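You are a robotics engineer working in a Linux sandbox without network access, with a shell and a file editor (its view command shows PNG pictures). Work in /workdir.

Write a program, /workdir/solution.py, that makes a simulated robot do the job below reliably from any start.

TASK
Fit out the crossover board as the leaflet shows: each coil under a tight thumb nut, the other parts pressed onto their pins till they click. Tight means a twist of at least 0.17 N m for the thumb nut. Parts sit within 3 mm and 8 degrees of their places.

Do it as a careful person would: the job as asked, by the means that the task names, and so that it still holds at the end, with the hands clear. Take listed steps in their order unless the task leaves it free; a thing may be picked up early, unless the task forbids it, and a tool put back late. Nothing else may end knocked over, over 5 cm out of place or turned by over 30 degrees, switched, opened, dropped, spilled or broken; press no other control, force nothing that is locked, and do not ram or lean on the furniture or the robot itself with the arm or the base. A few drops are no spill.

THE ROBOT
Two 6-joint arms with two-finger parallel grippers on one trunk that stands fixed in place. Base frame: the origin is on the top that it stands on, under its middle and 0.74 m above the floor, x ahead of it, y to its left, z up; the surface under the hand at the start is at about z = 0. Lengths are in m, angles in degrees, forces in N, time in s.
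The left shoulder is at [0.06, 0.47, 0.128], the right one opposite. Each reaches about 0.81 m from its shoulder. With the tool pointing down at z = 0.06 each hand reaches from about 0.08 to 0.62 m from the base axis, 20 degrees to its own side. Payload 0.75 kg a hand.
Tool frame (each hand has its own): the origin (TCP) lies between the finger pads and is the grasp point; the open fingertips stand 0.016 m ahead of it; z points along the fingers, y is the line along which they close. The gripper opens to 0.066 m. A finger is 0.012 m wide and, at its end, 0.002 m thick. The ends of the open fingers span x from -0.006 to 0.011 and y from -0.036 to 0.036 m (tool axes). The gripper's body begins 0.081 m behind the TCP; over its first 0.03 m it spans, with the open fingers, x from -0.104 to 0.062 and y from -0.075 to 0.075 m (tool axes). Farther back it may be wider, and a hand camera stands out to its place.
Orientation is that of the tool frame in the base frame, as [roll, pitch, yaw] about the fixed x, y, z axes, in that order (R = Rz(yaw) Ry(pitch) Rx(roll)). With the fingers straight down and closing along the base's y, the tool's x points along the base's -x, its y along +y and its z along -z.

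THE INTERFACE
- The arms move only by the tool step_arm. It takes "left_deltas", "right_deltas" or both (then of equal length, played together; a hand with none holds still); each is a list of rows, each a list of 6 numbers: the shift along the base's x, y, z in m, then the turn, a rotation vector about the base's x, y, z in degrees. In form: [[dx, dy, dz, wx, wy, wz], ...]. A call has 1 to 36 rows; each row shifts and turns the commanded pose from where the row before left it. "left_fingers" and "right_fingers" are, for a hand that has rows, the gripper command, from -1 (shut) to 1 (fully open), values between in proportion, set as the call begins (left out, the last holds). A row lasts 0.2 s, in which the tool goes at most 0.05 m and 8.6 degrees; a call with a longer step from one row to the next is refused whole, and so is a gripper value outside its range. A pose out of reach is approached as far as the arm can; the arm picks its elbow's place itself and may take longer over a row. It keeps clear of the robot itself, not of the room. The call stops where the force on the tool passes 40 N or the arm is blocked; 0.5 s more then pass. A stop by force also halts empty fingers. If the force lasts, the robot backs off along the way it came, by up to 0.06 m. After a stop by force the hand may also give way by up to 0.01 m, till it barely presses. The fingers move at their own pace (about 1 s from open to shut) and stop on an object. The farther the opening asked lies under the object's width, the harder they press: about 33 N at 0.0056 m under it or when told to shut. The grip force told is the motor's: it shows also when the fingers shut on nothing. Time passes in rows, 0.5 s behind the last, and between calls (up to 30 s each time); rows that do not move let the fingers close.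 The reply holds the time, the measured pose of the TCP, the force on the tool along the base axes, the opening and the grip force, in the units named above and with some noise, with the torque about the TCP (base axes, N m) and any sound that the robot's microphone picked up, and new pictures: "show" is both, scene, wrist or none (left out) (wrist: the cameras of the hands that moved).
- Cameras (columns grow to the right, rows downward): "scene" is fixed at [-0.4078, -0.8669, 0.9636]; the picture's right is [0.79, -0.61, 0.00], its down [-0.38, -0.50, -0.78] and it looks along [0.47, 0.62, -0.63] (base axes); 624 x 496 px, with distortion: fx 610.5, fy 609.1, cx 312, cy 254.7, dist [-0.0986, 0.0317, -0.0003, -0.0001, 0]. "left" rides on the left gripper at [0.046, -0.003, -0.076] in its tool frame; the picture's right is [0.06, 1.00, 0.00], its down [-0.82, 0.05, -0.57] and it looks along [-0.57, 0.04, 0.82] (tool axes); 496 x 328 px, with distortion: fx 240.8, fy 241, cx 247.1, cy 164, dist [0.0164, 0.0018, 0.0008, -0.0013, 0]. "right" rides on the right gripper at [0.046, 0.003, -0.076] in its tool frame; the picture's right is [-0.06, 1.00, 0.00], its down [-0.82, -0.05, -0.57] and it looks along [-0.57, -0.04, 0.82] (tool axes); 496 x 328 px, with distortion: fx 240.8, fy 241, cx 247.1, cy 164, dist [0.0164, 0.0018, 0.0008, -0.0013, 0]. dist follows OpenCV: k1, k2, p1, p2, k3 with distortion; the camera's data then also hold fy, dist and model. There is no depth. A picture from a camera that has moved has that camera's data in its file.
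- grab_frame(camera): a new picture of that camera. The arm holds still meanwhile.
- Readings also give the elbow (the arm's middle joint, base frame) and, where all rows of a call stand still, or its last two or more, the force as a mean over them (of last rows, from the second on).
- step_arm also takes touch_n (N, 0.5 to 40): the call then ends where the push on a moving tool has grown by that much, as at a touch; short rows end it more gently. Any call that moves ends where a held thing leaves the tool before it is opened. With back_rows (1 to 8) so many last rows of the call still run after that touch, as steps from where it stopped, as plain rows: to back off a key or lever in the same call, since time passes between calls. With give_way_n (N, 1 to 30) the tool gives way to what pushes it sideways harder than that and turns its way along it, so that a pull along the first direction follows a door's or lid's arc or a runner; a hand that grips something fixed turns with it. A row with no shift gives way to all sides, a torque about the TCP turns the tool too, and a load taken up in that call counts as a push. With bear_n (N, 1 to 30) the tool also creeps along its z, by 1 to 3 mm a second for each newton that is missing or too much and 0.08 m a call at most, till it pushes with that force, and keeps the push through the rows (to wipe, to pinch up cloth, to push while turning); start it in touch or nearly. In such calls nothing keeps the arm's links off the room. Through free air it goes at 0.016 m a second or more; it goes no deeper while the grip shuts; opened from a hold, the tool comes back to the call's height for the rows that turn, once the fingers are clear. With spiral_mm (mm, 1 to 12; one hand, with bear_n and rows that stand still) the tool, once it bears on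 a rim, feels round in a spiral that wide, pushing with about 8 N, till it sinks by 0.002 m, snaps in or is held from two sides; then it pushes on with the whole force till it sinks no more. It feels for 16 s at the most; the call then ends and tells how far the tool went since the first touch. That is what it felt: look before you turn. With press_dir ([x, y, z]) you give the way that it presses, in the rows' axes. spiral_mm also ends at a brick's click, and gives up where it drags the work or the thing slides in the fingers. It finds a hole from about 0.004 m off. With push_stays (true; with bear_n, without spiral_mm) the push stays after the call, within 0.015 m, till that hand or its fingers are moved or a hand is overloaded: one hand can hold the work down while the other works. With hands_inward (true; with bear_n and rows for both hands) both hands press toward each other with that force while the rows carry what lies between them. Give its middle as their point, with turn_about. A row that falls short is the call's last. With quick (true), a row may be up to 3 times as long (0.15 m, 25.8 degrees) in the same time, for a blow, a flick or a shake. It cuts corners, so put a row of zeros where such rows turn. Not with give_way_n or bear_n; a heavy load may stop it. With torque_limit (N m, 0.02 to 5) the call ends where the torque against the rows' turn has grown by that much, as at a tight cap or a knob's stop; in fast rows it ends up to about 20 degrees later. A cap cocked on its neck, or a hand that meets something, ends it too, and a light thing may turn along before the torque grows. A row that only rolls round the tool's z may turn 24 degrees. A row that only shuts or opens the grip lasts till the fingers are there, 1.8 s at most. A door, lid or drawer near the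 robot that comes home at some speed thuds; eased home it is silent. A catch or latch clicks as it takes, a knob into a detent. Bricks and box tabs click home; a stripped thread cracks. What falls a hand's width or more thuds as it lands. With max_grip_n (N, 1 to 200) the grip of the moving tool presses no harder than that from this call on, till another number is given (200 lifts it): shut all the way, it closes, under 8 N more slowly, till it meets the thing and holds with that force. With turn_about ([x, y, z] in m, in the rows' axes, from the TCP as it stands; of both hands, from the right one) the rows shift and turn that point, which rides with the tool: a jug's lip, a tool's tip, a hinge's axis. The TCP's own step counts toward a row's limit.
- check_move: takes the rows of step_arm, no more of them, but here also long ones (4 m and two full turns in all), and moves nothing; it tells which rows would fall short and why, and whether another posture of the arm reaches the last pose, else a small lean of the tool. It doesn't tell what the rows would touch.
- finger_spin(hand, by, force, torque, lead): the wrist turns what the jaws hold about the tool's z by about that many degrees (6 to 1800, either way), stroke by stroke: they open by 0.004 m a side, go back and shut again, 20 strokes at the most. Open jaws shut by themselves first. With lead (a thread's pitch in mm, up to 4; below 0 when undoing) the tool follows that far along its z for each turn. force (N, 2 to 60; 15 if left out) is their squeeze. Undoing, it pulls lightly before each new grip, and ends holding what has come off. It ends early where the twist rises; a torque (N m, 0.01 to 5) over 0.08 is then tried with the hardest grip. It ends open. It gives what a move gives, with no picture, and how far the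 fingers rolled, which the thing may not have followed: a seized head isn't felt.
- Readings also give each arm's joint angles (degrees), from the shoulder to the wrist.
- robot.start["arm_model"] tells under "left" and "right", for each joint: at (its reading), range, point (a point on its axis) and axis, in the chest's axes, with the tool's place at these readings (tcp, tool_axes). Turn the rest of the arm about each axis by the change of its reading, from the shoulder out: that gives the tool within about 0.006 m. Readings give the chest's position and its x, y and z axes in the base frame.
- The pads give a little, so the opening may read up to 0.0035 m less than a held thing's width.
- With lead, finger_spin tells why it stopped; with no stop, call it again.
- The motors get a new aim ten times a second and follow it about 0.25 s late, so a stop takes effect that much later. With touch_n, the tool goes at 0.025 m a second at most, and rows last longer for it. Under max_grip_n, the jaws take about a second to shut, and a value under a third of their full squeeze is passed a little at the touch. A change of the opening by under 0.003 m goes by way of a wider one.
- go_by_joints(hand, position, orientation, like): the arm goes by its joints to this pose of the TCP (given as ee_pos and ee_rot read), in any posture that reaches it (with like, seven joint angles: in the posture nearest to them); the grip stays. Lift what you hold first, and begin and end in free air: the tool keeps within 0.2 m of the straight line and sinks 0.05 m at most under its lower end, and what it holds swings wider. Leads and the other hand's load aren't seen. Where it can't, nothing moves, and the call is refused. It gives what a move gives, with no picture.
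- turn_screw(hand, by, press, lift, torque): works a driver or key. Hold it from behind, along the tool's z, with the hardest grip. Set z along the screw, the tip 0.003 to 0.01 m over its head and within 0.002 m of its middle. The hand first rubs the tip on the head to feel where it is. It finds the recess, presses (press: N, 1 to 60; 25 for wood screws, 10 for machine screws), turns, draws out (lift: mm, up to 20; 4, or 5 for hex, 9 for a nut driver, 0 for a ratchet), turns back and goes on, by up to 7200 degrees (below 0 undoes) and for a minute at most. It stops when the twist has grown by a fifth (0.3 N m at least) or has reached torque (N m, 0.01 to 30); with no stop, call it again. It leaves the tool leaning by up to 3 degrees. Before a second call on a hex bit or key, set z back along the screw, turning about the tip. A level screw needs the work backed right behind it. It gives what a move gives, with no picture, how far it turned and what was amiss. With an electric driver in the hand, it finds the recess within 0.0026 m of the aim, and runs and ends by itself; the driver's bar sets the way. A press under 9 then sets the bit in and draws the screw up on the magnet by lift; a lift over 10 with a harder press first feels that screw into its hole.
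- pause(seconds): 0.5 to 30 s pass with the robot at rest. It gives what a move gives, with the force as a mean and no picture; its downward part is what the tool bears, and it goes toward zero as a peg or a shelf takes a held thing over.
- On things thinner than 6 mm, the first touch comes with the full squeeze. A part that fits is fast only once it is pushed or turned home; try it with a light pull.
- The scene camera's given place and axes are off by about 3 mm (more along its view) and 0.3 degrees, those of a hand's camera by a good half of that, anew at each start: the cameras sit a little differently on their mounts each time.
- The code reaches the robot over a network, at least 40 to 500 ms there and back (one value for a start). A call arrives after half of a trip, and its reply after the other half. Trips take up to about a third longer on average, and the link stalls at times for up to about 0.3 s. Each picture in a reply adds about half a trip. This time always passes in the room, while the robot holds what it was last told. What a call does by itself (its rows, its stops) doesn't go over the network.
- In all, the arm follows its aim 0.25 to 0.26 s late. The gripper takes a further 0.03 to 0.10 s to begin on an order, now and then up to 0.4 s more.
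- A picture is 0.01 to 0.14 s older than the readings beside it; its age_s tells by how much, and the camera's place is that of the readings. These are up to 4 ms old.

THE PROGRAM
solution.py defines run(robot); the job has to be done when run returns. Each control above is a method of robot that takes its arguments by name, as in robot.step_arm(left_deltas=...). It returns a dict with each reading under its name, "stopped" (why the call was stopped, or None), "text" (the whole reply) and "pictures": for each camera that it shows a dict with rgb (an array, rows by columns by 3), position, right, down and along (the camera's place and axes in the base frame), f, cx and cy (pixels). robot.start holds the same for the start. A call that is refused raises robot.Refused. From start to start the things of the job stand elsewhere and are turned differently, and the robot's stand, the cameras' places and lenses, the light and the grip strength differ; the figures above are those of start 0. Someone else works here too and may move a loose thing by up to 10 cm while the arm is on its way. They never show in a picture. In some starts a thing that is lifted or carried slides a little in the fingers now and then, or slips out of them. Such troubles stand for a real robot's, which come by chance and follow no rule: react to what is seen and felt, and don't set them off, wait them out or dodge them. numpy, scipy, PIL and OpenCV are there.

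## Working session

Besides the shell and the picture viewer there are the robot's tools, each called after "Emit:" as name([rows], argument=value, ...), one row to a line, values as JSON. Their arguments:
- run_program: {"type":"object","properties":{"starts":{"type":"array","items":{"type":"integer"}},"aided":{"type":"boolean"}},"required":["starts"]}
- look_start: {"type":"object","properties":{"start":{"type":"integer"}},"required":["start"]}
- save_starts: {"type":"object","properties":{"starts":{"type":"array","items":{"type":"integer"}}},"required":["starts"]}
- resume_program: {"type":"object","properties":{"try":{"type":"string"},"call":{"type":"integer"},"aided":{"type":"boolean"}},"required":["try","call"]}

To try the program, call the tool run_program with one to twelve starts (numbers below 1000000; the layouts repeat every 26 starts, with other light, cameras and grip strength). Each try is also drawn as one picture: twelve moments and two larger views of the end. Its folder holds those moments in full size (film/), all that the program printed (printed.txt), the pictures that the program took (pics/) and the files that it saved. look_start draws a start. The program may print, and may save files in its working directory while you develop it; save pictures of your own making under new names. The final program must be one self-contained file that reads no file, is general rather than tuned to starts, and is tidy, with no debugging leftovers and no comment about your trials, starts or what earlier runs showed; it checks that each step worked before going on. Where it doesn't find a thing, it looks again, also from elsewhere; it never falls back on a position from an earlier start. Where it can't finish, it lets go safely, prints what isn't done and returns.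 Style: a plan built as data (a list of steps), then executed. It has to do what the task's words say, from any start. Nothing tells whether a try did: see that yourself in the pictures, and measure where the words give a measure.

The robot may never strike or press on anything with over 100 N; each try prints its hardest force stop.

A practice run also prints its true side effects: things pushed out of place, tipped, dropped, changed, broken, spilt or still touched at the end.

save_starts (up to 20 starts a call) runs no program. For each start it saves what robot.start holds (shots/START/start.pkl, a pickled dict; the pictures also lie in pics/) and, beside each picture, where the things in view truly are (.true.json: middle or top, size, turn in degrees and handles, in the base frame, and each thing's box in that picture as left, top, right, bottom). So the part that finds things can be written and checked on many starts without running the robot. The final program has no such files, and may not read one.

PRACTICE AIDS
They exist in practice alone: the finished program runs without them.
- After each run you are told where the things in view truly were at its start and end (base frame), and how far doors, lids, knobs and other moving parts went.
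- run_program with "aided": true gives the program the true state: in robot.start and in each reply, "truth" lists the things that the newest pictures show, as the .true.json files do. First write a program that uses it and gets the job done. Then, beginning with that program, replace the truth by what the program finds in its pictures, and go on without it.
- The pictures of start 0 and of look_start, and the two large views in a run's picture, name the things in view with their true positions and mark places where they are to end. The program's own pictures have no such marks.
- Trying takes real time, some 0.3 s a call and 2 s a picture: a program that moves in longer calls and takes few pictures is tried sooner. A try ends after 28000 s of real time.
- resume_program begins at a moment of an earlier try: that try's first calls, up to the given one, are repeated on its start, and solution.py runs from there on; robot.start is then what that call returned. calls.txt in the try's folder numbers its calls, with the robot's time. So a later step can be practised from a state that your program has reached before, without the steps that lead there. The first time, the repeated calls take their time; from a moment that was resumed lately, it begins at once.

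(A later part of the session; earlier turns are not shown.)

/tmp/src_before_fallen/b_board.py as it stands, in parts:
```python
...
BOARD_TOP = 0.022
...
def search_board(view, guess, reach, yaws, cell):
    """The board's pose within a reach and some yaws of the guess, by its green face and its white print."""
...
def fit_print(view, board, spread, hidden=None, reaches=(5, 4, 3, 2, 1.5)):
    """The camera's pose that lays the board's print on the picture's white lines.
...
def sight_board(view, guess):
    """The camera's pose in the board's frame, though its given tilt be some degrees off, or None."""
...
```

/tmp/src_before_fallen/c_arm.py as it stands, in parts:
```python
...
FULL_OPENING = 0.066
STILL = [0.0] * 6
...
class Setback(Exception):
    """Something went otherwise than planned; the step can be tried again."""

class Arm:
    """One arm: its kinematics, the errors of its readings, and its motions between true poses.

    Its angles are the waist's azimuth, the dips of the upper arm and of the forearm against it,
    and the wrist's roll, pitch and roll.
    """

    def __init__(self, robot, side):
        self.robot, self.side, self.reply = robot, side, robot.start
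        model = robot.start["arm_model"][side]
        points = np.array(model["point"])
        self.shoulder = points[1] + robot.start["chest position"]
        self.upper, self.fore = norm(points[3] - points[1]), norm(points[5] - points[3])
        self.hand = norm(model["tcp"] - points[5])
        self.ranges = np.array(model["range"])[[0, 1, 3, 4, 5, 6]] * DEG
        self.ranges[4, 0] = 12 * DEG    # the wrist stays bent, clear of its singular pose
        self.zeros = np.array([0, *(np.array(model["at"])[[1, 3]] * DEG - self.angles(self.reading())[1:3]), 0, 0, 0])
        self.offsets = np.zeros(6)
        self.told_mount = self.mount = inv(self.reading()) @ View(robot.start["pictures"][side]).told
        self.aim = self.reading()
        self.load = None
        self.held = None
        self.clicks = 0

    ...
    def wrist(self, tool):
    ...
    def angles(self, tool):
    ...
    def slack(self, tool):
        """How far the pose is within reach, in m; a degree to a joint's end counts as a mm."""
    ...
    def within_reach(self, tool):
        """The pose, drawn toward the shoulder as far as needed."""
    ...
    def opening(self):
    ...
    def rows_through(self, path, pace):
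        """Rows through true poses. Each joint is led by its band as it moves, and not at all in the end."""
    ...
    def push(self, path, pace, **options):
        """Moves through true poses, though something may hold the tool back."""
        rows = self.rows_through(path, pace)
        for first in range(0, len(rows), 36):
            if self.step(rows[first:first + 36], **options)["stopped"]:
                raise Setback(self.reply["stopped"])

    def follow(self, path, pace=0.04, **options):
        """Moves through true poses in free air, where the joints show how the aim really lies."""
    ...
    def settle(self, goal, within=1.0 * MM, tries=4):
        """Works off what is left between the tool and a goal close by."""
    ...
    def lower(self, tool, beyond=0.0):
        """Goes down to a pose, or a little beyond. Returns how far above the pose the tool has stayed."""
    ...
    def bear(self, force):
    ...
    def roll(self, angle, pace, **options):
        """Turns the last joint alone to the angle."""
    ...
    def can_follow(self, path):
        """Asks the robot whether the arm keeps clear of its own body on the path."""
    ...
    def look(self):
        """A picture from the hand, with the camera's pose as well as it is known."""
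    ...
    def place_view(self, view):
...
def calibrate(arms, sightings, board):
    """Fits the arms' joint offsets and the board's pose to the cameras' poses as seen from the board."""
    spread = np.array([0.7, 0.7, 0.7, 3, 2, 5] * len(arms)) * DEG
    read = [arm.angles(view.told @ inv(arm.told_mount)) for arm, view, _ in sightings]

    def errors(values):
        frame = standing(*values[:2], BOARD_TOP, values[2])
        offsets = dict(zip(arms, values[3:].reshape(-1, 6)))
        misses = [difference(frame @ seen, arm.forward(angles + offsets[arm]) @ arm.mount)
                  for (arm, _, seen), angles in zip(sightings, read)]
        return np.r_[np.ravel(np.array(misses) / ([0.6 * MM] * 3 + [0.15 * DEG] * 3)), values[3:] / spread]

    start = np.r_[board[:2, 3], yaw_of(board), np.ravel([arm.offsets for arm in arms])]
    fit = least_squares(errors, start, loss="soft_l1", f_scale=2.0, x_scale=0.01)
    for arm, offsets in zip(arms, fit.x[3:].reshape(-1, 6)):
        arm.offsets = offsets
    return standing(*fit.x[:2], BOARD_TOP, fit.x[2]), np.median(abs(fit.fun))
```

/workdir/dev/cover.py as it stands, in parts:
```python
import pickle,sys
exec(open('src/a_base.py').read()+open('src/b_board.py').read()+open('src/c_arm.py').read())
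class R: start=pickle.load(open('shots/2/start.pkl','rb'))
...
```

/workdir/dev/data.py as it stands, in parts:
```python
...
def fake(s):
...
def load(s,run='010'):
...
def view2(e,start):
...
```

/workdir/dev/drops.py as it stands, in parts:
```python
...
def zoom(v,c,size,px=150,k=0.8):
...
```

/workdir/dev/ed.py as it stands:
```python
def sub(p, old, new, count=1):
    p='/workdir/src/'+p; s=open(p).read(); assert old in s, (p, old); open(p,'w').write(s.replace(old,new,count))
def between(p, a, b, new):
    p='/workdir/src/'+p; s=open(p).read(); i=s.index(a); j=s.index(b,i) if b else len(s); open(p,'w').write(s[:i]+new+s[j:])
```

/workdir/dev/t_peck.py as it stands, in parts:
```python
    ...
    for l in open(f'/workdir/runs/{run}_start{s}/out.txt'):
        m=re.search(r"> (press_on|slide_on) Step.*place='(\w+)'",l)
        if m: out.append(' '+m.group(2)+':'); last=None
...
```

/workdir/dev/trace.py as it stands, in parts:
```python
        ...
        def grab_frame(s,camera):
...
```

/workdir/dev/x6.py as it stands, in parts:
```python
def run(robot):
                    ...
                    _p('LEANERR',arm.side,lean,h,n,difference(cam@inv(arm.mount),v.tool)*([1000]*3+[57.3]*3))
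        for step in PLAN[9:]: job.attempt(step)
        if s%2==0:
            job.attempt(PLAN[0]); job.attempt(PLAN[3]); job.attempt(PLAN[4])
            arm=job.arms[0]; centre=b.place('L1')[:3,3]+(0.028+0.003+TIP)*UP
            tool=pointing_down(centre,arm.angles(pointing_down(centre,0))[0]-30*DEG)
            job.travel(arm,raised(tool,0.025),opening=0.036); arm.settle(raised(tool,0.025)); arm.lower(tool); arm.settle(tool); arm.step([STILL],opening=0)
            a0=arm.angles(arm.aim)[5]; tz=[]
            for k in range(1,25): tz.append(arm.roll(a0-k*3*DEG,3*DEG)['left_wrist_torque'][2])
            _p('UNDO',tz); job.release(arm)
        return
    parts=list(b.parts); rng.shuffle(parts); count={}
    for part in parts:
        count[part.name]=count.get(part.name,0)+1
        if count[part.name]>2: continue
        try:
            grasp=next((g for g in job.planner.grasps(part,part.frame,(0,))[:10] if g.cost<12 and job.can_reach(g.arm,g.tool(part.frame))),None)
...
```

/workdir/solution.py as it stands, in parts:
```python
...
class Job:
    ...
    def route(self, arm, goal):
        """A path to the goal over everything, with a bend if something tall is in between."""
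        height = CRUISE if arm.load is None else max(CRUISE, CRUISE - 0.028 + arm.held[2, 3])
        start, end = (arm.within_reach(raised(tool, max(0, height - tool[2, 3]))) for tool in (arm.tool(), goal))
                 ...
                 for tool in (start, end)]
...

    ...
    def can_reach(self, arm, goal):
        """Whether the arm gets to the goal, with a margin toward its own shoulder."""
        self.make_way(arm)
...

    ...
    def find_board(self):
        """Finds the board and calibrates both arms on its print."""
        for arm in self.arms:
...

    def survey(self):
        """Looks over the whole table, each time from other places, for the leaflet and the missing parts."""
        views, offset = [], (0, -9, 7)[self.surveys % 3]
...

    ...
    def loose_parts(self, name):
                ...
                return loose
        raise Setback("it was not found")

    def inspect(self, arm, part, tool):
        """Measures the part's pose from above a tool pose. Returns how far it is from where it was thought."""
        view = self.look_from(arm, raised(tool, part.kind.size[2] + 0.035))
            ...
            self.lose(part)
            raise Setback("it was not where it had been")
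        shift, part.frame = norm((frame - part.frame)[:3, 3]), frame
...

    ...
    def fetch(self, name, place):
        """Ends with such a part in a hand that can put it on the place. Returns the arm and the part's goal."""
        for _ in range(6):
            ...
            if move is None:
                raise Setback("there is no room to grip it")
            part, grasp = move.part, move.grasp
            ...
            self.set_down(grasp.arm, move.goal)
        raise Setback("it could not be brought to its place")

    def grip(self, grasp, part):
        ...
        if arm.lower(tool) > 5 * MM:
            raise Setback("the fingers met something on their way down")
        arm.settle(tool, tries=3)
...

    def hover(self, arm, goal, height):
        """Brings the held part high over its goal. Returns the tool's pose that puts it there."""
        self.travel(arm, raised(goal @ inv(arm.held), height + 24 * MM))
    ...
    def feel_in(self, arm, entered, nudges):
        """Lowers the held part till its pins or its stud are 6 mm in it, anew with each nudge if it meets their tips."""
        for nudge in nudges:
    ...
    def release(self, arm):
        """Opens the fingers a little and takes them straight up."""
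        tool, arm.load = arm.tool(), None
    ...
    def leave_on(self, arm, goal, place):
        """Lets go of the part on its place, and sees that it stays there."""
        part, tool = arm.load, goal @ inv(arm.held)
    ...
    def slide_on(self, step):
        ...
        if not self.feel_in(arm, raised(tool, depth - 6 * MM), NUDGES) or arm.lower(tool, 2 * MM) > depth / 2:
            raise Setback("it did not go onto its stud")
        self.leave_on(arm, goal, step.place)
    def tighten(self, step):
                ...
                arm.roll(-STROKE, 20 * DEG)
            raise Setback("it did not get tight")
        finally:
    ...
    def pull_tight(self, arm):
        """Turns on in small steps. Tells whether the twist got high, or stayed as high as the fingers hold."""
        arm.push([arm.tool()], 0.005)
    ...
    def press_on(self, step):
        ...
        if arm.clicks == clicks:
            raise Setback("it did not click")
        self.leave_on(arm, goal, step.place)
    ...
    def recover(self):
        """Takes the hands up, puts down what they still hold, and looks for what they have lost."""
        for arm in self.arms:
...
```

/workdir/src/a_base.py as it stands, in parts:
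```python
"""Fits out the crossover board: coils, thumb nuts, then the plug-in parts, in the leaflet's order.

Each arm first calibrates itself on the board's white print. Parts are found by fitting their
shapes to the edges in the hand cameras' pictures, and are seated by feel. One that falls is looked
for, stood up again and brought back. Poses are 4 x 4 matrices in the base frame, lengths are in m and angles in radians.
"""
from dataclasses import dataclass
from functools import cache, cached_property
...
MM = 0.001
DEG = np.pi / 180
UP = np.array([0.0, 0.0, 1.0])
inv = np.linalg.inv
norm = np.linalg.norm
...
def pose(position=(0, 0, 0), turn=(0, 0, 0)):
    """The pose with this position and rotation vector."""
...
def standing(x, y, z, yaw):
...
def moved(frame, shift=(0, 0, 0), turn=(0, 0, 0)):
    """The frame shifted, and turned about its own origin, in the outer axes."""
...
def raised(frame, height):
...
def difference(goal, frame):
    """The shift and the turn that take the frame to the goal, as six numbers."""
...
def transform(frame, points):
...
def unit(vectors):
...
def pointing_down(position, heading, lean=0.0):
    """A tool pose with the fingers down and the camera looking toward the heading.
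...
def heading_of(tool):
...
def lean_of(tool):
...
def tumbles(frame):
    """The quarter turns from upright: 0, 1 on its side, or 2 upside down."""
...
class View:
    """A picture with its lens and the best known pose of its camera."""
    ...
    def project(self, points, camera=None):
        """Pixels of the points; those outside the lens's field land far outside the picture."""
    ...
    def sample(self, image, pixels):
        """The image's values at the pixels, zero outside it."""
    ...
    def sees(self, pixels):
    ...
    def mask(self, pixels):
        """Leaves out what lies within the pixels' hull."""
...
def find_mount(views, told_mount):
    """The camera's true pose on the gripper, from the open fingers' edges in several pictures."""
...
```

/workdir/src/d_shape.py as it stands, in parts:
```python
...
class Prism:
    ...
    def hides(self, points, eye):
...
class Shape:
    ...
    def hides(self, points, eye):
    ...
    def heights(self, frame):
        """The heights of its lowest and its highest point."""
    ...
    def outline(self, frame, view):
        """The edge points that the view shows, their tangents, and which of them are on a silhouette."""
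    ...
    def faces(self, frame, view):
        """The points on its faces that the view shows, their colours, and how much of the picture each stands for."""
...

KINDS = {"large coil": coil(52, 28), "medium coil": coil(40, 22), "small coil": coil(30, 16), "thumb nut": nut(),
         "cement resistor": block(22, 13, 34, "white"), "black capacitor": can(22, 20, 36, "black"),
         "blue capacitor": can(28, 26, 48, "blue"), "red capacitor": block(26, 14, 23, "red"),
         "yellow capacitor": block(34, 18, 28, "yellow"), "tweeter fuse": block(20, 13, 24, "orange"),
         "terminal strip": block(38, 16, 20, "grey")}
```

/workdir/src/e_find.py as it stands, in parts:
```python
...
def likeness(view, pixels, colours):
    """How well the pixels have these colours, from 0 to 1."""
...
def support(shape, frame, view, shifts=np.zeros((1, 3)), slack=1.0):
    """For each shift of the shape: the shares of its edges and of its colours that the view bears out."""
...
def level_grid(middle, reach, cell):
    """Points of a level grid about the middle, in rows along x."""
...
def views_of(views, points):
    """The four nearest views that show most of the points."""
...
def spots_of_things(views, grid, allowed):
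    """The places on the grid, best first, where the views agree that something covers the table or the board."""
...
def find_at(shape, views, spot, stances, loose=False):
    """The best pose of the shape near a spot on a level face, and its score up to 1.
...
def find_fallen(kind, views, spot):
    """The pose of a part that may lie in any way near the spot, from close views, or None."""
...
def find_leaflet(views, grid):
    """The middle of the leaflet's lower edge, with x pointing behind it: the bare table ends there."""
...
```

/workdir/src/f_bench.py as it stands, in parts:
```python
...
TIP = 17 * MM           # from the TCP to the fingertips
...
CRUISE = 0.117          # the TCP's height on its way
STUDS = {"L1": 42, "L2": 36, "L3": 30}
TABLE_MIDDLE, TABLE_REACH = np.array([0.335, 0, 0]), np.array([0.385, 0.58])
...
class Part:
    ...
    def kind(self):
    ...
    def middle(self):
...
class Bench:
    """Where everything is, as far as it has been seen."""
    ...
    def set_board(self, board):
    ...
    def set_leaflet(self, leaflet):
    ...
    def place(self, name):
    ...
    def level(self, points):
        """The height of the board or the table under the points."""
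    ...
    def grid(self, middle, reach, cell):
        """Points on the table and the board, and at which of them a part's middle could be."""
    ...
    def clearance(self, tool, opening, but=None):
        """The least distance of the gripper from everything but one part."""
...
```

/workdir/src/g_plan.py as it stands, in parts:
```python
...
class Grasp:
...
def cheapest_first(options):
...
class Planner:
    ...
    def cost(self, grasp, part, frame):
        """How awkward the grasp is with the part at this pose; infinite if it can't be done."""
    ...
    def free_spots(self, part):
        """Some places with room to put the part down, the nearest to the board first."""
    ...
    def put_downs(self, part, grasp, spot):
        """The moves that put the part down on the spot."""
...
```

```bash
cd /workdir/dev; python3 - <<'E'
from ed import *
sub('c_arm.py','''        self.load = None
''','''        self.came_from = self.aim[:3, 3]
        self.load = None
''')
sub('c_arm.py','''        rows = self.rows_through(path, pace)
        for first''','''        rows, self.came_from = self.rows_through(path, pace), self.tool()[:3, 3]
        for first''')
E
cat > ../src/h_job.py <<'E'


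# ---------------------------------------------------------------- the job

@dataclass
class Step:
    action: str
    name: str
    place: str = None

    def __str__(self):
        return f"{self.action.replace('_', ' ')} the {self.name}" + f" at {self.place}" * bool(self.place)


PLAN = [Step("measure", "board"),
        Step("look_over", "table"),
        Step("slide_on", "large coil", "L1"),
        Step("slide_on", "medium coil", "L2"),
        Step("slide_on", "small coil", "L3"),
        Step("slide_on", "thumb nut", "L1"), Step("tighten", "thumb nut", "L1"),
        Step("slide_on", "thumb nut", "L2"), Step("tighten", "thumb nut", "L2"),
        Step("slide_on", "thumb nut", "L3"), Step("tighten", "thumb nut", "L3"),
        Step("press_on", "cement resistor", "R1"),
        Step("press_on", "cement resistor", "R2"),
        Step("press_on", "black capacitor", "C2"),
        Step("press_on", "blue capacitor", "C1"),
        Step("press_on", "red capacitor", "C4"),
        Step("press_on", "yellow capacitor", "C3"),
        Step("press_on", "tweeter fuse", "F1"),
        Step("press_on", "terminal strip", "IN"),
        Step("press_on", "terminal strip", "OUT"),
        Step("withdraw", "hands")]

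# The left hand's views, mirrored for the right: of the board (x and y from its middle, z, heading,
# lean), and of the table (distance from the shoulder, azimuth, lean).
BOARD_VIEWS = [(0.0, 0.06, 0.14, 0, -10), (-0.02, 0.12, 0.13, -70, 0), (0.01, 0.0, 0.11, -90, 0), (-0.03, 0.05, 0.11, 50, 0)]
TABLE_VIEWS = ([(0.42, azimuth, -12) for azimuth in (-70, -50, -30, -10, 8)]
               + [(0.22, azimuth, -18) for azimuth in (5, -18, -40, -62, -84, -105)])
FREE_STUD = 14 * MM     # what a coil leaves of its stud
THREAD = 6 * MM         # how far above the coil a nut meets the thread
STROKE = 155 * DEG      # the last joint's swing to either side
NUDGES = [(0, 0, 0)] * 2 + [(radius * np.cos(angle), radius * np.sin(angle), 0) for radius, angle in zip(
    np.repeat((1.5 * MM, 2.7 * MM), 7), np.arange(14) * 154 * DEG)]
TIGHT, FIRM = 0.35, 0.24    # twists in N m as read, with the wrist's friction
TRIES = 8


class Job:
    def __init__(self, robot):
        self.robot = robot
        self.arms = [Arm(robot, side) for side in ("left", "right")]
        self.bench = Bench(self.arms)
        self.planner = Planner(self.arms, self.bench)
        self.surveys = self.circuits = 0

    # Getting about.

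    @staticmethod
    def home(arm):
        return pointing_down((0.28, 0.85 * arm.shoulder[1], 0.16), 0)

    def make_way(self, arm):
        for other in self.arms:
            if other is not arm and norm((other.tool() - self.home(other))[:3, 3]) > 0.04:
                other.follow(self.route(other, self.home(other)))

    def route(self, arm, goal):
        """A path to the goal over everything, with a bend if something tall is in between."""
        hang = 0 if arm.load is None else arm.load.kind.shape.heights(arm.held)[1]
        height = CRUISE + max(0, hang - 0.028)
        start, end = (arm.within_reach(raised(tool, max(0, height - tool[2, 3]))) for tool in (arm.tool(), goal))
        hub = np.array([0.27, 0.4 * arm.shoulder[1], max(start[2, 3], end[2, 3])])
        stops = [moved(tool, hub - tool[:3, 3], (0, 0, arm.angles(pointing_down(hub, 0))[0] - arm.angles(tool)[0]))
                 for tool in (start, end)]
        paths = [[tool for a, b in zip(way, way[1:]) for tool in arm.between(a, b)]
                 for way in ([start, end], [start, stops[0], end], [start, stops[1], end], [start, *stops, end])]
        path = max(paths, key=lambda tools: min(
            [0.03] + [self.bench.clearance(tool, arm.opening(), arm.load) for tool in tools[:-1]]))
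        return [start, *path, goal]

    def travel(self, arm, goal, **options):
        self.make_way(arm)
        arm.follow(self.route(arm, goal), **options)

    def can_reach(self, arm, goal):
        """Whether the arm gets to the goal, with a margin toward its own shoulder."""
        self.make_way(arm)
        return arm.can_follow(self.route(arm, moved(goal, -4 * MM * unit(arm.wrist(goal) * (1, 1, 0)))))

    def is_free(self, arm, tool):
        return arm.slack(tool) > 0 and self.bench.clearance(tool, FULL_OPENING) > 0.01 and self.can_reach(arm, tool)

    def look_from(self, arm, tool):
        self.travel(arm, arm.within_reach(tool), opening=FULL_OPENING)
        return arm.look()

    def look_round(self, point, height, lean, distance):
        """Pictures of a point from up to four sides, which differ from one time to the next."""
        views, turns = [], np.array([-120, -40, 40, 120]) + (0, 25, -25)[self.circuits % 3]
        self.circuits += 1
        for arm in sorted(self.arms, key=lambda arm: norm(point - arm.shoulder)):
            for heading in np.arctan2(*(point - arm.shoulder)[1::-1]) + turns * DEG if len(views) < 2 else ():
                tool = arm.within_reach(pointing_down((*point[:2], height), heading, lean) @ pose((distance, 0, 0)))
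                if norm((tool[:3, 3] - point)[:2]) < distance + 0.08 and self.is_free(arm, tool):
                    views.append(self.look_from(arm, tool))
        return views

    # Finding things.

    def survey(self):
        """Looks over the whole table, each time from other places, for the leaflet and the missing parts."""
        views, offset = [], (0, -9, 7)[self.surveys % 3]
        for arm, (radius, azimuth, lean) in product(self.arms[::-1], TABLE_VIEWS):
            heading = np.sign(arm.shoulder[1]) * (azimuth + offset) * DEG
            position = arm.shoulder * (1, 1, 0) + (radius * np.cos(heading), radius * np.sin(heading), 0.22)
            views.append(self.look_from(arm, pointing_down(position, heading, lean * DEG)))
        if self.bench.leaflet is None:
            leaflet = find_leaflet(views, level_grid(TABLE_MIDDLE, TABLE_REACH, 4 * MM))
            if leaflet is not None:
                self.bench.set_leaflet(leaflet)
        self.identify(views, TABLE_MIDDLE, TABLE_REACH)
        self.surveys += 1

    def identify(self, views, middle, reach):
        """Finds the missing parts that the views show within a reach of a point."""
        wanted = [step.name for step in PLAN if step.action in ("slide_on", "press_on")]
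        for part in self.bench.parts:
            wanted.remove(part.name)
            for view in views:
                pixels = view.project(transform(part.frame, part.kind.shape.points))
                if view.sees(pixels).any():
                    view.mask(pixels)
        spots = spots_of_things(views, *self.bench.grid(middle, reach, 4 * MM))
        spots = [spot for spot in spots if all(norm((spot - part.middle)[:2]) > 0.015 for part in self.bench.parts)]
        self.bench.identify(views, spots, wanted, strays=self.surveys > 0)

    def lose(self, part, point):
        """Forgets where the part was, and looks for it round a point."""
        self.bench.parts.remove(part)
        views = self.look_round(point, 0.17, -15 * DEG, 0.07)
        if views:
            self.identify(views, point, 0.16)

    def examine(self, part):
        """Sees from close by how a part lies that may have fallen over."""
        spot = np.r_[part.middle[:2], self.bench.level(part.middle)]
        part.frame, part.is_sure = find_fallen(part.kind, self.look_round(spot, CRUISE, 5 * DEG, 0.04), spot), True
        if part.frame is None:
            self.bench.parts.remove(part)

    def loose_parts(self, name):
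        """The loose parts of this name. One that has strayed comes first: it may lie in the way."""
        for searches in range(3):
            if searches:
                self.survey()
            for part in [part for part in self.bench.parts if not part.is_sure]:
                self.examine(part)
            loose = [part for part in self.bench.parts if part.name == name and part.place is None]
            if loose:
                return [part for part in loose if part.has_strayed] or loose
        raise Defeat("it was not found")

    def inspect(self, arm, part, tool):
        """Measures the part's pose from above a tool pose. Returns how far it is from where it was thought."""
        shape, position = part.kind.shape, tool[:3, 3] + (part.kind.size[2] + 0.035) * UP
        yaws = (0, -12, 12) if part.kind.period or tumbles(part.frame) else (0,)
        stances = [moved(part.frame, -part.frame[:3, 3], yaw * DEG * UP) for yaw in yaws]
        aside = np.sign(arm.angles(tool)[5]) * 35 * DEG
        for heading in heading_of(tool) + np.array([0, aside]):
            station = pointing_down(position, heading, np.clip(lean_of(tool), -30 * DEG, 15 * DEG))
            if heading == heading_of(tool) or self.is_free(arm, arm.within_reach(station)):
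                score, frame = find_at(shape, [self.look_from(arm, station)], part.frame[:3, 3], stances)
                if score > 0.6:
                    shift, part.frame = norm((frame - part.frame)[:3, 3]), frame
                    return shift
        self.lose(part, part.middle)
        raise Setback("it was not where it had been")

    # Handling.

    def fetch(self, name, place):
        """Ends with such a part in a hand that can put it on the place. Returns the arm and the part's goal."""
        for _ in range(TRIES):
            can_take = cache(lambda grasp, part: self.can_reach(grasp.arm, grasp.tool(part.frame)))
            moves = (move for move in self.planner.moves(self.loose_parts(name), place) if can_take(move.grasp, move.part))
            move = next((move for move in islice(moves, 30)
                         if move.is_last or self.can_reach(move.grasp.arm, move.grasp.tool(move.goal))), None)
            if move is None:
                raise Setback("there is no room to grip it")
            part, grasp = move.part, move.grasp
            shift = self.inspect(grasp.arm, part, grasp.tool(part.frame))
            if shift > 0.012 or np.isinf(self.planner.cost(grasp, part, part.frame)):
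                continue
            self.grip(grasp, part)
            if move.is_last:
                return grasp.arm, move.goal
            self.set_down(grasp.arm, move.goal)
        raise Setback("it could not be brought to its place")

    def grip(self, grasp, part):
        arm, tool = grasp.arm, grasp.tool(part.frame)
        above = raised(tool, part.kind.shape.heights(part.frame)[1] + 8 * MM - transform(tool, (0, 0, TIP))[2])
        if norm(difference(tool, arm.tool())[3:]) > 15 * DEG:
            self.travel(arm, raised(above, 0.015))
        arm.follow([above], pace=0.01, opening=grasp.opening)
        arm.settle(above, within=1.5 * MM)
        if arm.lower(tool) < 5 * MM:
            arm.settle(tool, tries=3)
            arm.step([STILL], opening=0)
        if abs(arm.opening() + 1.2 * MM - grasp.width) > 2.5 * MM:
            arm.step([STILL], opening=grasp.opening)
            self.planner.failed.append(tool)
            part.is_sure = False
            raise Setback("the fingers did not get hold of it")
        arm.load, arm.held = part, inv(arm.tool()) @ part.frame
        arm.held[1, 3] = 0
        arm.follow([raised(arm.tool(), 0.03)], pace=0.008)

    def hover(self, arm, goal, height):
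        """Brings the held part high over its goal. Returns the tool's pose that puts it there."""
        self.travel(arm, raised(goal @ inv(arm.held), height + 24 * MM))
        view = arm.look()
        arm.load.frame = view.tool @ arm.held
        camera, agreeing, _ = fit_print(view, self.bench.board, np.array([3 * MM] * 3 + [0.6 * DEG] * 3),
                                        lambda points: self.bench.hides(points, view.camera[:3, 3]))
        return (view.camera @ inv(camera) if agreeing > 60 else np.eye(4)) @ goal @ inv(arm.held)

    def feel_in(self, arm, entered, nudges):
        """Lowers the held part till its pins or its stud are 6 mm in it, anew with each nudge if it meets their tips."""
        for nudge in nudges:
            tool = moved(entered, nudge)
            arm.follow([raised(tool, 10 * MM)], pace=0.006)
            arm.settle(raised(tool, 10 * MM), tries=2)
            clicks = arm.clicks
            if arm.lower(tool, 1 * MM) < 3.3 * MM or arm.clicks > clicks:
                return True
            arm.push([raised(arm.tool(), 5 * MM)], 0.005)
        return False

    def release(self, arm):
        """Opens the fingers a little and takes them straight up."""
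        tool, arm.load = arm.tool(), None
        arm.push([tool], 0.005, opening=min(arm.opening() + 11 * MM, FULL_OPENING))
        arm.follow([raised(tool, 0.02), arm.within_reach(raised(tool, max(0.04, CRUISE - tool[2, 3])))], pace=0.015)

    def set_down(self, arm, goal):
        part = arm.load
        part.is_sure = not tumbles(part.frame)
        tool = self.hover(arm, goal, 0)
        arm.follow([raised(tool, 8 * MM)], pace=0.006)
        arm.lower(tool, 2 * MM)
        part.frame = moved(goal, (arm.tool() @ arm.held - goal)[:3, 3] * (1, 1, 0))
        self.release(arm)

    def leave_on(self, arm, goal, place):
        """Lets go of the part on its place, and sees that it stays there."""
        part, tool = arm.load, goal @ inv(arm.held)
        part.frame = goal
        self.release(arm)
        if self.inspect(arm, part, tool) > 6 * MM:
            part.is_sure, part.has_strayed = False, True
            raise Setback("it did not stay on its place")
        part.frame, part.place = goal, place

    # The steps.

    def measure(self, _):
        """Finds the board and calibrates both arms on its print."""
        for arm in self.arms:
            arm.follow(self.route(arm, self.home(arm)))
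        scene = View(self.robot.grab_frame(camera="scene")["pictures"]["scene"])
        board = search_board(scene, standing(0.3, 0, BOARD_TOP, -90 * DEG), 0.2, np.arange(-30, 31, 3) * DEG, 3 * MM)
        sightings = []
        for arm in self.arms:
            side = np.sign(arm.shoulder[1])
            views = [self.look_from(arm, pointing_down((board[0, 3] + x, board[1, 3] + side * y, z),
                                                       side * heading * DEG, lean * DEG))
                     for x, y, z, heading, lean in BOARD_VIEWS]
            arm.mount = find_mount(views, arm.told_mount)
            for view in views:
                arm.place_view(view)
            seen = [(arm, view, sight_board(view, board)) for view in views]
            seen = [sighting for sighting in seen if sighting[2] is not None]
            if len(seen) < 2:
                raise Setback("its print was not found")
            sightings += seen
        self.bench.set_board(calibrate(self.arms, sightings, board))

    def look_over(self, _):
        self.survey()

    def slide_on(self, step):
        top = raised(self.bench.place(step.place), STUDS[step.place] * MM)
        depth = FREE_STUD - THREAD if step.name == "thumb nut" else STUDS[step.place] * MM
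        arm, goal = self.fetch(step.name, raised(top, -depth))
        tool = self.hover(arm, goal, depth - 6 * MM)
        if not self.feel_in(arm, raised(tool, depth - 6 * MM), NUDGES) or arm.lower(tool, 2 * MM) > depth / 2:
            raise Setback("it did not go onto its stud")
        self.leave_on(arm, goal, step.place)

    def tighten(self, step):
        nut = next(part for part in self.bench.parts if (part.name, part.place) == (step.name, step.place))
        nut.frame = raised(self.bench.place(step.place), STUDS[step.place] * MM - FREE_STUD)
        centre = nut.frame[:3, 3] + (nut.kind.grips[0] + TIP) * UP
        arm = max(self.arms, key=lambda arm: arm.slack(pointing_down(centre, 0)))
        tool = pointing_down(centre, arm.angles(pointing_down(centre, 0))[0] + STROKE)
        gap = nut.kind.size[0] + 11 * MM
        self.travel(arm, raised(tool, 0.025), opening=gap)
        arm.settle(raised(tool, 0.025), within=1.5 * MM)
        if arm.lower(tool) > 5 * MM:
            raise Setback("the fingers met something on their way down")
        try:
            for _ in range(12):
                arm.settle(tool, within=1.2 * MM, tries=2)
                arm.step([STILL], opening=0)
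                if abs(arm.opening() + 1.2 * MM - nut.kind.size[0]) > 3 * MM:
                    raise Setback("the fingers did not get hold of it")
                arm.lower(arm.tool(), 2 * MM)
                if arm.roll(STROKE, 9 * DEG, torque_limit=0.12)["stopped"] and self.pull_tight(arm):
                    return
                arm.push([pointing_down(centre, heading_of(arm.tool()))], 0.005, opening=gap)
                arm.roll(-STROKE, 20 * DEG)
            raise Setback("it did not get tight")
        finally:
            self.release(arm)

    def pull_tight(self, arm):
        """Turns on in small steps. Tells whether the twist got high, or stayed as high as the fingers hold."""
        arm.push([arm.tool()], 0.005)
        twists = [0]
        for angle in np.arange(arm.angles(arm.aim)[5] + 5 * DEG, STROKE + 12 * DEG, 5 * DEG)[:14]:
            twists.append(arm.roll(angle, 3 * DEG)[arm.side + "_wrist_torque"][2])
            if twists[-1] > TIGHT and twists[-2] > FIRM:
                return True
        return len(twists) > 10 and sorted(twists)[-3] > FIRM

    def press_on(self, step):
        """A square foot doesn't show how its holes lie, so that part is also tried a quarter turn on."""
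        arm, goal = self.fetch(step.name, self.bench.place(step.place))
        part, clicks, tries = arm.load, arm.clicks, [(goal, NUDGES)]
        if part.kind.period == np.pi / 2:
            grasp = Grasp(arm, arm.held, arm.opening())
            other = min((moved(goal, turn=yaw * DEG * UP) for yaw in (-90, 90)),
                        key=lambda frame: self.planner.cost(grasp, part, frame))
            tries = [(goal, NUDGES[:2]), (other, NUDGES[:9]), (goal, NUDGES[2:]), (other, NUDGES[9:])]
        for goal, nudges in tries:
            if self.feel_in(arm, self.hover(arm, goal, 0), nudges):
                for force in (8, 12, 16, 22):
                    if arm.clicks == clicks:
                        arm.bear(force)
                break
        if arm.clicks == clicks:
            raise Setback("it did not click")
        self.leave_on(arm, goal, step.place)

    def withdraw(self, _):
        for arm in self.arms:
            self.travel(arm, self.home(arm), opening=FULL_OPENING)

    # Setbacks.

    def recover(self):
        """Takes the hands up, puts down what they still hold, and looks for what they have lost."""
        for arm in self.arms:
            part, tool, way_back = arm.load, arm.tool(), arm.came_from - arm.tool()[:3, 3]
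            if arm.opening() < 5 * MM:
                arm.load = None
            arm.follow([arm.within_reach(raised(tool, max(0.01, CRUISE - tool[2, 3])))], pace=0.01)
            if arm.load is not None:
                grasp = Grasp(arm, arm.held, arm.opening())
                spots = sorted(self.planner.free_spots(part), key=lambda spot: norm(spot - tool[:3, 3]))
                moves = cheapest_first(move for spot in spots[:6] for move in self.planner.put_downs(part, grasp, spot))
                if not moves:
                    raise Defeat("there is no room to put it down")
                self.set_down(arm, moves[0].goal)
                part.is_sure = False
            elif part is not None:
                self.lose(part, tool[:3, 3] + unit(way_back) * min(norm(way_back), 0.07))

    def attempt(self, step):
        """Does the step, with new tries after setbacks. Tells whether it got done."""
        for tries in range(TRIES):
            try:
                if tries:
                    self.recover()
                getattr(self, step.action)(step)
                return True
            except (Setback, self.robot.Refused) as setback:
                print(f"To {step}: {setback}")
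                if isinstance(setback, Defeat):
                    break
        return False

    def give_up(self):
        """Puts down what the hands hold and takes them away, as far as that can be done."""
        for action in (self.recover, lambda: self.withdraw(None)):
            with suppress(Setback, self.robot.Refused):
                action()


def run(robot):
    job = Job(robot)
    for index, step in enumerate(PLAN):
        if not job.attempt(step):
            job.give_up()
            print("Not done:", "; ".join(map(str, PLAN[index:])))
            return
    print("The board is fitted out.")
E
python3 - <<'E'
from ed import *
sub('c_arm.py','''class Arm:''','''class Defeat(Setback):
    """A setback after which another try is of no use."""


class Arm:''')
sub('c_arm.py','fit.x[2]), np.median(abs(fit.fun))','fit.x[2])')
sub('a_base.py','from dataclasses','from contextlib import suppress\nfrom dataclasses')
E
cat /tmp/f0.txt /tmp/f1.txt /tmp/g0.txt /tmp/g1.txt
```

```text
0 15/32 larco 99/49 medco 96/53 smaco 99/62 thunu 95,95,95/0 cemre 84,73/67 blaca 89/51 bluca 90/65 redca 97/0 yelca 98/0 twefu 86/0 terst 77,70/50 42
1 15/23 larco 100/50 medco 94/50 smaco 87/70 thunu 93,94,91/28 cemre 78,81/47 blaca 80/47 bluca 87/41 redca 82/0 yelca 87/0 twefu 78/0 terst 66,61/57 47
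2 15/21 larco 100/53 medco 99/60 smaco 97/57 thunu 91,93,94/0 cemre 80,81/70 blaca 92/65 bluca 96/53 redca 96/0 yelca 92/0 twefu 85/27 terst 89,61/52 44
3 14/23 larco 97/50 medco 94/62 smaco 99/56 thunu 96,93/89 cemre 69,67/49 blaca 92/49 bluca 94/32 redca 89/0 yelca 73/0 twefu 78/28 terst 73,70/54 36
4 15/32 larco 95/65 medco 98/57 smaco 93/74 thunu 92,89,89/0 cemre 73,68/58 blaca 89/55 bluca 91/43 redca 87/0 yelca 83/0 twefu 78/0 terst 77,68/54 45
5 15/23 larco 98/54 medco 99/47 smaco 98/60 thunu 96,90,91/0 cemre 93,65/47 blaca 92/48 bluca 90/42 redca 99/0 yelca 92/0 twefu 95/0 terst 81,65/58 32
6 15/38 larco 93/66 medco 99/54 smaco 99/62 thunu 95,96,92/18 cemre 72,81/50 blaca 89/47 bluca 82/46 redca 92/0 yelca 93/0 twefu 72/0 terst 70,70/54 52
7 15/31 larco 83/66 medco 100/59 smaco 100/56 thunu 94,94,64/0 cemre 68,48/63 blaca 86/62 bluca 91/49 redca 93/0 yelca 87/0 twefu 81/0 terst 79,73/53 40
8 15/28 larco 99/49 medco 99/55 smaco 89/58 thunu 93,84,82/0 cemre 61,69/60 blaca 92/50 bluca 92/40 redca 97/0 yelca 99/0 twefu 94/0 terst 92,64/53 37
9 15/25 larco 99/46 medco 94/59 smaco 99/63 thunu 98,93,94/0 cemre 76,82/53 blaca 88/58 bluca 91/63 redca 92/0 yelca 91/0 twefu 86/0 terst 82,74/54 50
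10 15/22 larco 99/64 medco 99/54 smaco 99/66 thunu 97,97,94/26 cemre 82,71/49 blaca 91/51 bluca 94/45 redca 91/0 yelca 91/0 twefu 75/0 terst 86,73/56 42
11 15/30 larco 99/43 medco 94/58 smaco 96/66 thunu 96,92,93/23 cemre 92,85/49 blaca 84/67 bluca 90/73 redca 89/0 yelca 84/0 twefu 83/0 terst 82,71/54 49
12 15/32 larco 93/42 medco 90/56 smaco 99/61 thunu 93,89,85/33 cemre 88,74/53 blaca 89/48 bluca 84/42 redca 91/0 yelca 87/0 twefu 81/0 terst 70,73/68 52
13 15/28 larco 99/46 medco 98/71 smaco 100/66 thunu 96,95,85/25 cemre 76,72/53 blaca 90/62 bluca 93/64 redca 96/0 yelca 93/0 twefu 78/35 terst 79,85/59 37
14 15/25 larco 92/47 medco 100/59 smaco 97/61 thunu 96,95,94/0 cemre 95,76/47 blaca 85/53 bluca 87/41 redca 95/0 yelca 87/0 twefu 90/28 terst 73,68/62 43
15 15/33 larco 100/48 medco 97/54 smaco 100/64 thunu 95,91,92/22 cemre 76,77/52 blaca 88/51 bluca 89/48 redca 90/0 yelca 85/0 twefu 81/0 terst 42,70/64 47
16 15/24 larco 100/44 medco 98/60 smaco 90/64 thunu 86,78,93/29 cemre 86,66/46 blaca 89/58 bluca 95/51 redca 92/0 yelca 91/0 twefu 87/29 terst 76,68/56 32
17 15/28 larco 99/49 medco 99/57 smaco 98/52 thunu 93,93,93/30 cemre 98,61/55 blaca 94/53 bluca 91/40 redca 92/0 yelca 95/0 twefu 95/0 terst 78,70/52 40
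18 15/31 larco 99/41 medco 99/52 smaco 99/62 thunu 95,95,86/25 cemre 81,65/64 blaca 87/54 bluca 87/69 redca 86/0 yelca 94/0 twefu 90/0 terst 74,79/48 43
19 15/31 larco 99/63 medco 99/59 smaco 99/73 thunu 87,80,89/20 cemre 96,MISS/50 blaca 87/58 bluca 95/54 redca 93/0 yelca 97/0 twefu 95/0 terst 86,83/56 41
```

```bash
cd /workdir/dev; export OMP_NUM_THREADS=1; cat > t_tmp.py <<'E'
from data import *
rows=[]
for run,s,name,k in (('019',7,'cement resistor',1),('020',15,'terminal strip',0),('020',19,'cement resistor',1),('020',17,'cement resistor',1),('019',1,'terminal strip',1),('019',7,'thumb nut',2),('020',8,'cement resistor',0)):
    E,end=views(run,s)
    S=[e for e in E if 'survey' in e['by']][:22]; V=[view2(e,end['start']) for e in S]
    P=[e for e in E if e['call']>S[-1]['call']][0]['parts']; f0=[f for n,f,_ in P if n==name][k]; kind=KINDS[name]
    job=Job(fake(s%26)); b=job.bench; b.set_board(end['B']); b.set_leaflet(end['leaflet'])
    spots=spots_of_things(V,*b.grid(TABLE_MIDDLE,TABLE_REACH,4*MM)); sp=min(spots,key=lambda p:norm(p-f0[:3,3]))
    sc,f=find_at(kind.shape,V,sp,kind.stances((0,0))); row=[]
    W=views_of(V,transform(f0,1.2*kind.shape.points[::5]))
    print(s,name,f0[:2,3],'spot off',(sp-f0[:3,3])*1000,'%.2f'%sc,None if f is None else (f-f0)[:2,3]*1000,[np.round(np.array(support(kind.shape,f0,v))[:,0],2) for v in W])
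    for v in (W*4)[:4]:
        im,M=zoom(v,transform(f0,kind.shape.middle),kind.size.max(),px=180,k=0.9); im0=im.copy()
        pts,_,rim=kind.shape.outline(f0,v)
        for q in v.project(transform(f0,pts))@M[:,:2].T+M[:,2]: cv2.circle(im,tuple(np.round(q).astype(int).tolist()),0,(0,255,0),-1)
        spp,col,_=kind.shape.faces(f0,v); px=v.project(transform(f0,spp)); lk=likeness(v,px,col)
        for q,l in zip(px@M[:,:2].T+M[:,2],lk): cv2.circle(im,tuple(np.round(q).astype(int).tolist()),1,(255,255,0) if l>0.5 else (255,0,255),-1)
        if (lk<0.5).any(): print('      bad tints',np.median(v.sample(v.tints,px)[lk<0.5],0))
        row+=[im0,im]
    rows.append(np.hstack(row))
cv2.imwrite('/tmp/a.png',np.vstack(rows))
E
python3 t_tmp.py
```

```text
7 cement resistor [ 0.24 -0.19] spot off [-0.52  2.3  -0.11] 0.48 [-0.14 -0.14] [array([0.82, 0.64]), array([0.87, 0.41]), array([0.58, 0.36]), array([0.74, 0.5 ])]Traceback (most recent call last):
  File "/workdir/dev/t_tmp.py", line 13, in <module>
    im,M=zoom(v,transform(f0,kind.shape.middle),kind.size.max(),px=180,k=0.9); im0=im.copy()
         ^^^^
NameError: name 'zoom' is not defined
```

View /tmp/a.png

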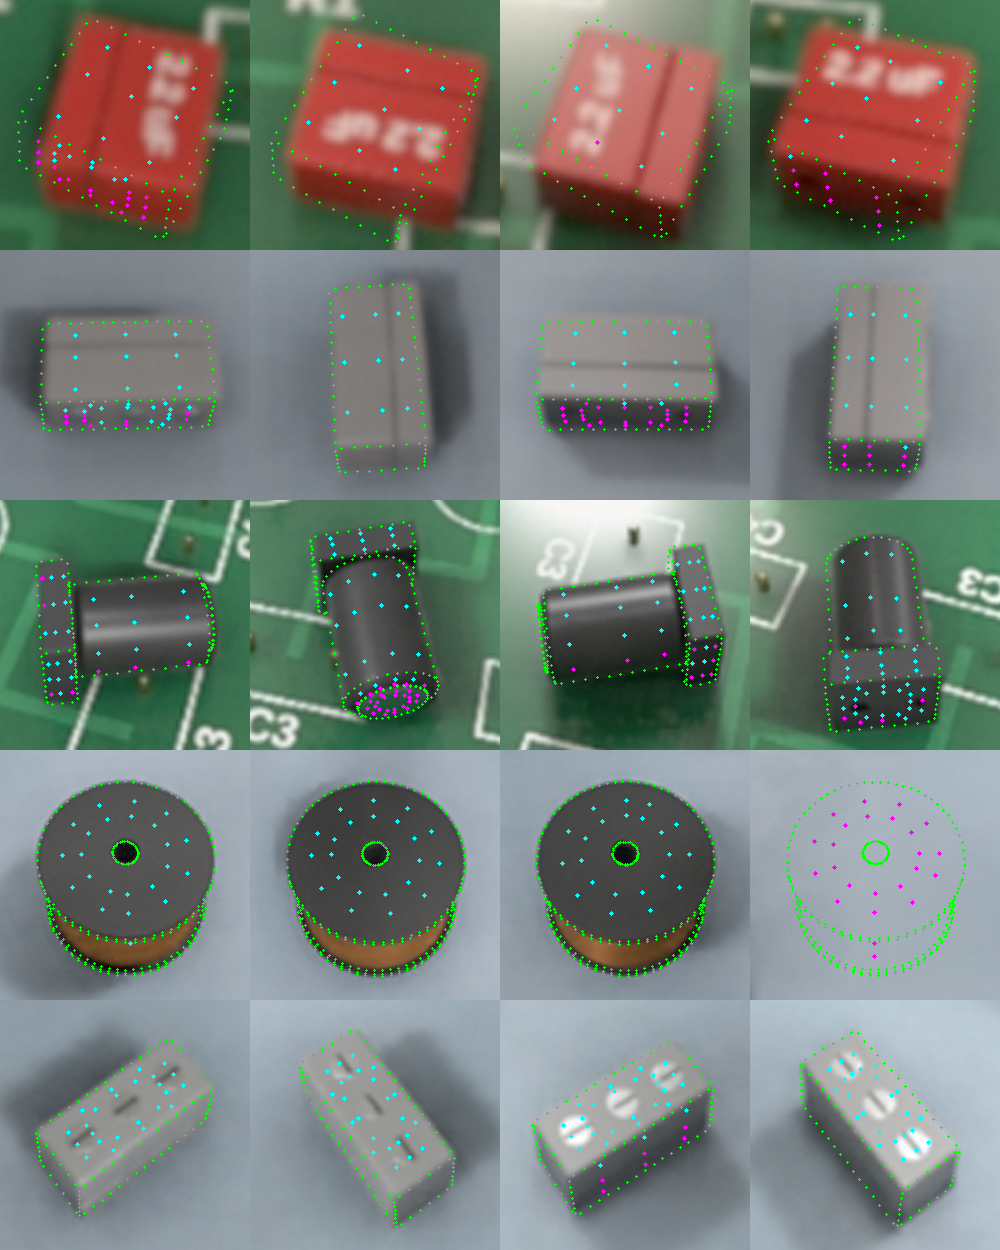

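```bash
cd /workdir/dev; export OMP_NUM_THREADS=1; sed -i '1s/.*/from drops import */' t_tmp.py; python3 t_tmp.py | sed 's/array//g'
```

```text
7 cement resistor [ 0.24 -0.19] spot off [-0.52  2.3  -0.11] 0.48 [-0.14 -0.14] [([0.82, 0.64]), ([0.87, 0.41]), ([0.58, 0.36]), ([0.74, 0.5 ])]
      bad tints [ 0.06 -0.07 -0.7 ]
      bad tints [ 0.05 -0.06 -0.56]
      bad tints [ 0.06 -0.08 -0.31]
      bad tints [ 0.05 -0.06 -0.63]
15 terminal strip [0.71 0.16] spot off [ 13.28 -10.54  -0.01] 0.42 [-0.07  0.03] [([0.8 , 0.99]), ([0.11, 0.82])]
19 cement resistor [0.71 0.13] spot off [  8.07 -75.75   0.  ] 0.39 [  7.81 -82.83] [([0.81, 1.  ])]
17 cement resistor [ 0.26 -0.2 ] spot off [ 0.39 -0.03 -0.01] 0.61 [ 0.08 -0.  ] [([0.71, 0.78]), ([0.88, 0.78]), ([0.68, 0.62]), ([0.92, 0.5 ])]
      bad tints [ 0.1  -0.07  0.38]
      bad tints [ 0.1  -0.06  0.42]
      bad tints [ 0.06 -0.07 -0.31]
      bad tints [ 0.07 -0.09 -0.46]
1 terminal strip [ 0.44 -0.08] spot off [ 6.67 -2.29 -0.09] 0.61 [ 0.46 -1.02] [([0.69, 0.77]), ([0.83, 0.82]), ([0.84, 0.58]), ([0.73, 0.58])]
      bad tints [ 0.04 -0.02 -0.7 ]
      bad tints [ 0.04 -0.01 -0.63]
      bad tints [ 0.04 -0.03 -0.68]
      bad tints [ 0.03 -0.03 -0.85]
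7 thumb nut [0.19 0.46] spot off [-0.55  0.82  0.07] 0.64 [-0.05 -0.19] [([1.  , 0.55]), ([1., 1.]), ([0.89, 0.  ])]
      bad tints [ 0.14 -0.34  0.26]
      bad tints [ 0.13 -0.13  0.36]
      bad tints [ 0.14 -0.34  0.26]
8 cement resistor [ 0.46 -0.09] spot off [0.55 2.45 0.02] 0.61 [ 0.87 -0.52] [([0.88, 0.74]), ([0.86, 0.56]), ([0.87, 0.38]), ([0.81, 0.61])]
      bad tints [ 0.08 -0.09 -0.22]
      bad tints [ 0.08 -0.09 -0.19]
      bad tints [ 0.06 -0.08 -0.28]
      bad tints [ 0.07 -0.07 -0.18]
```

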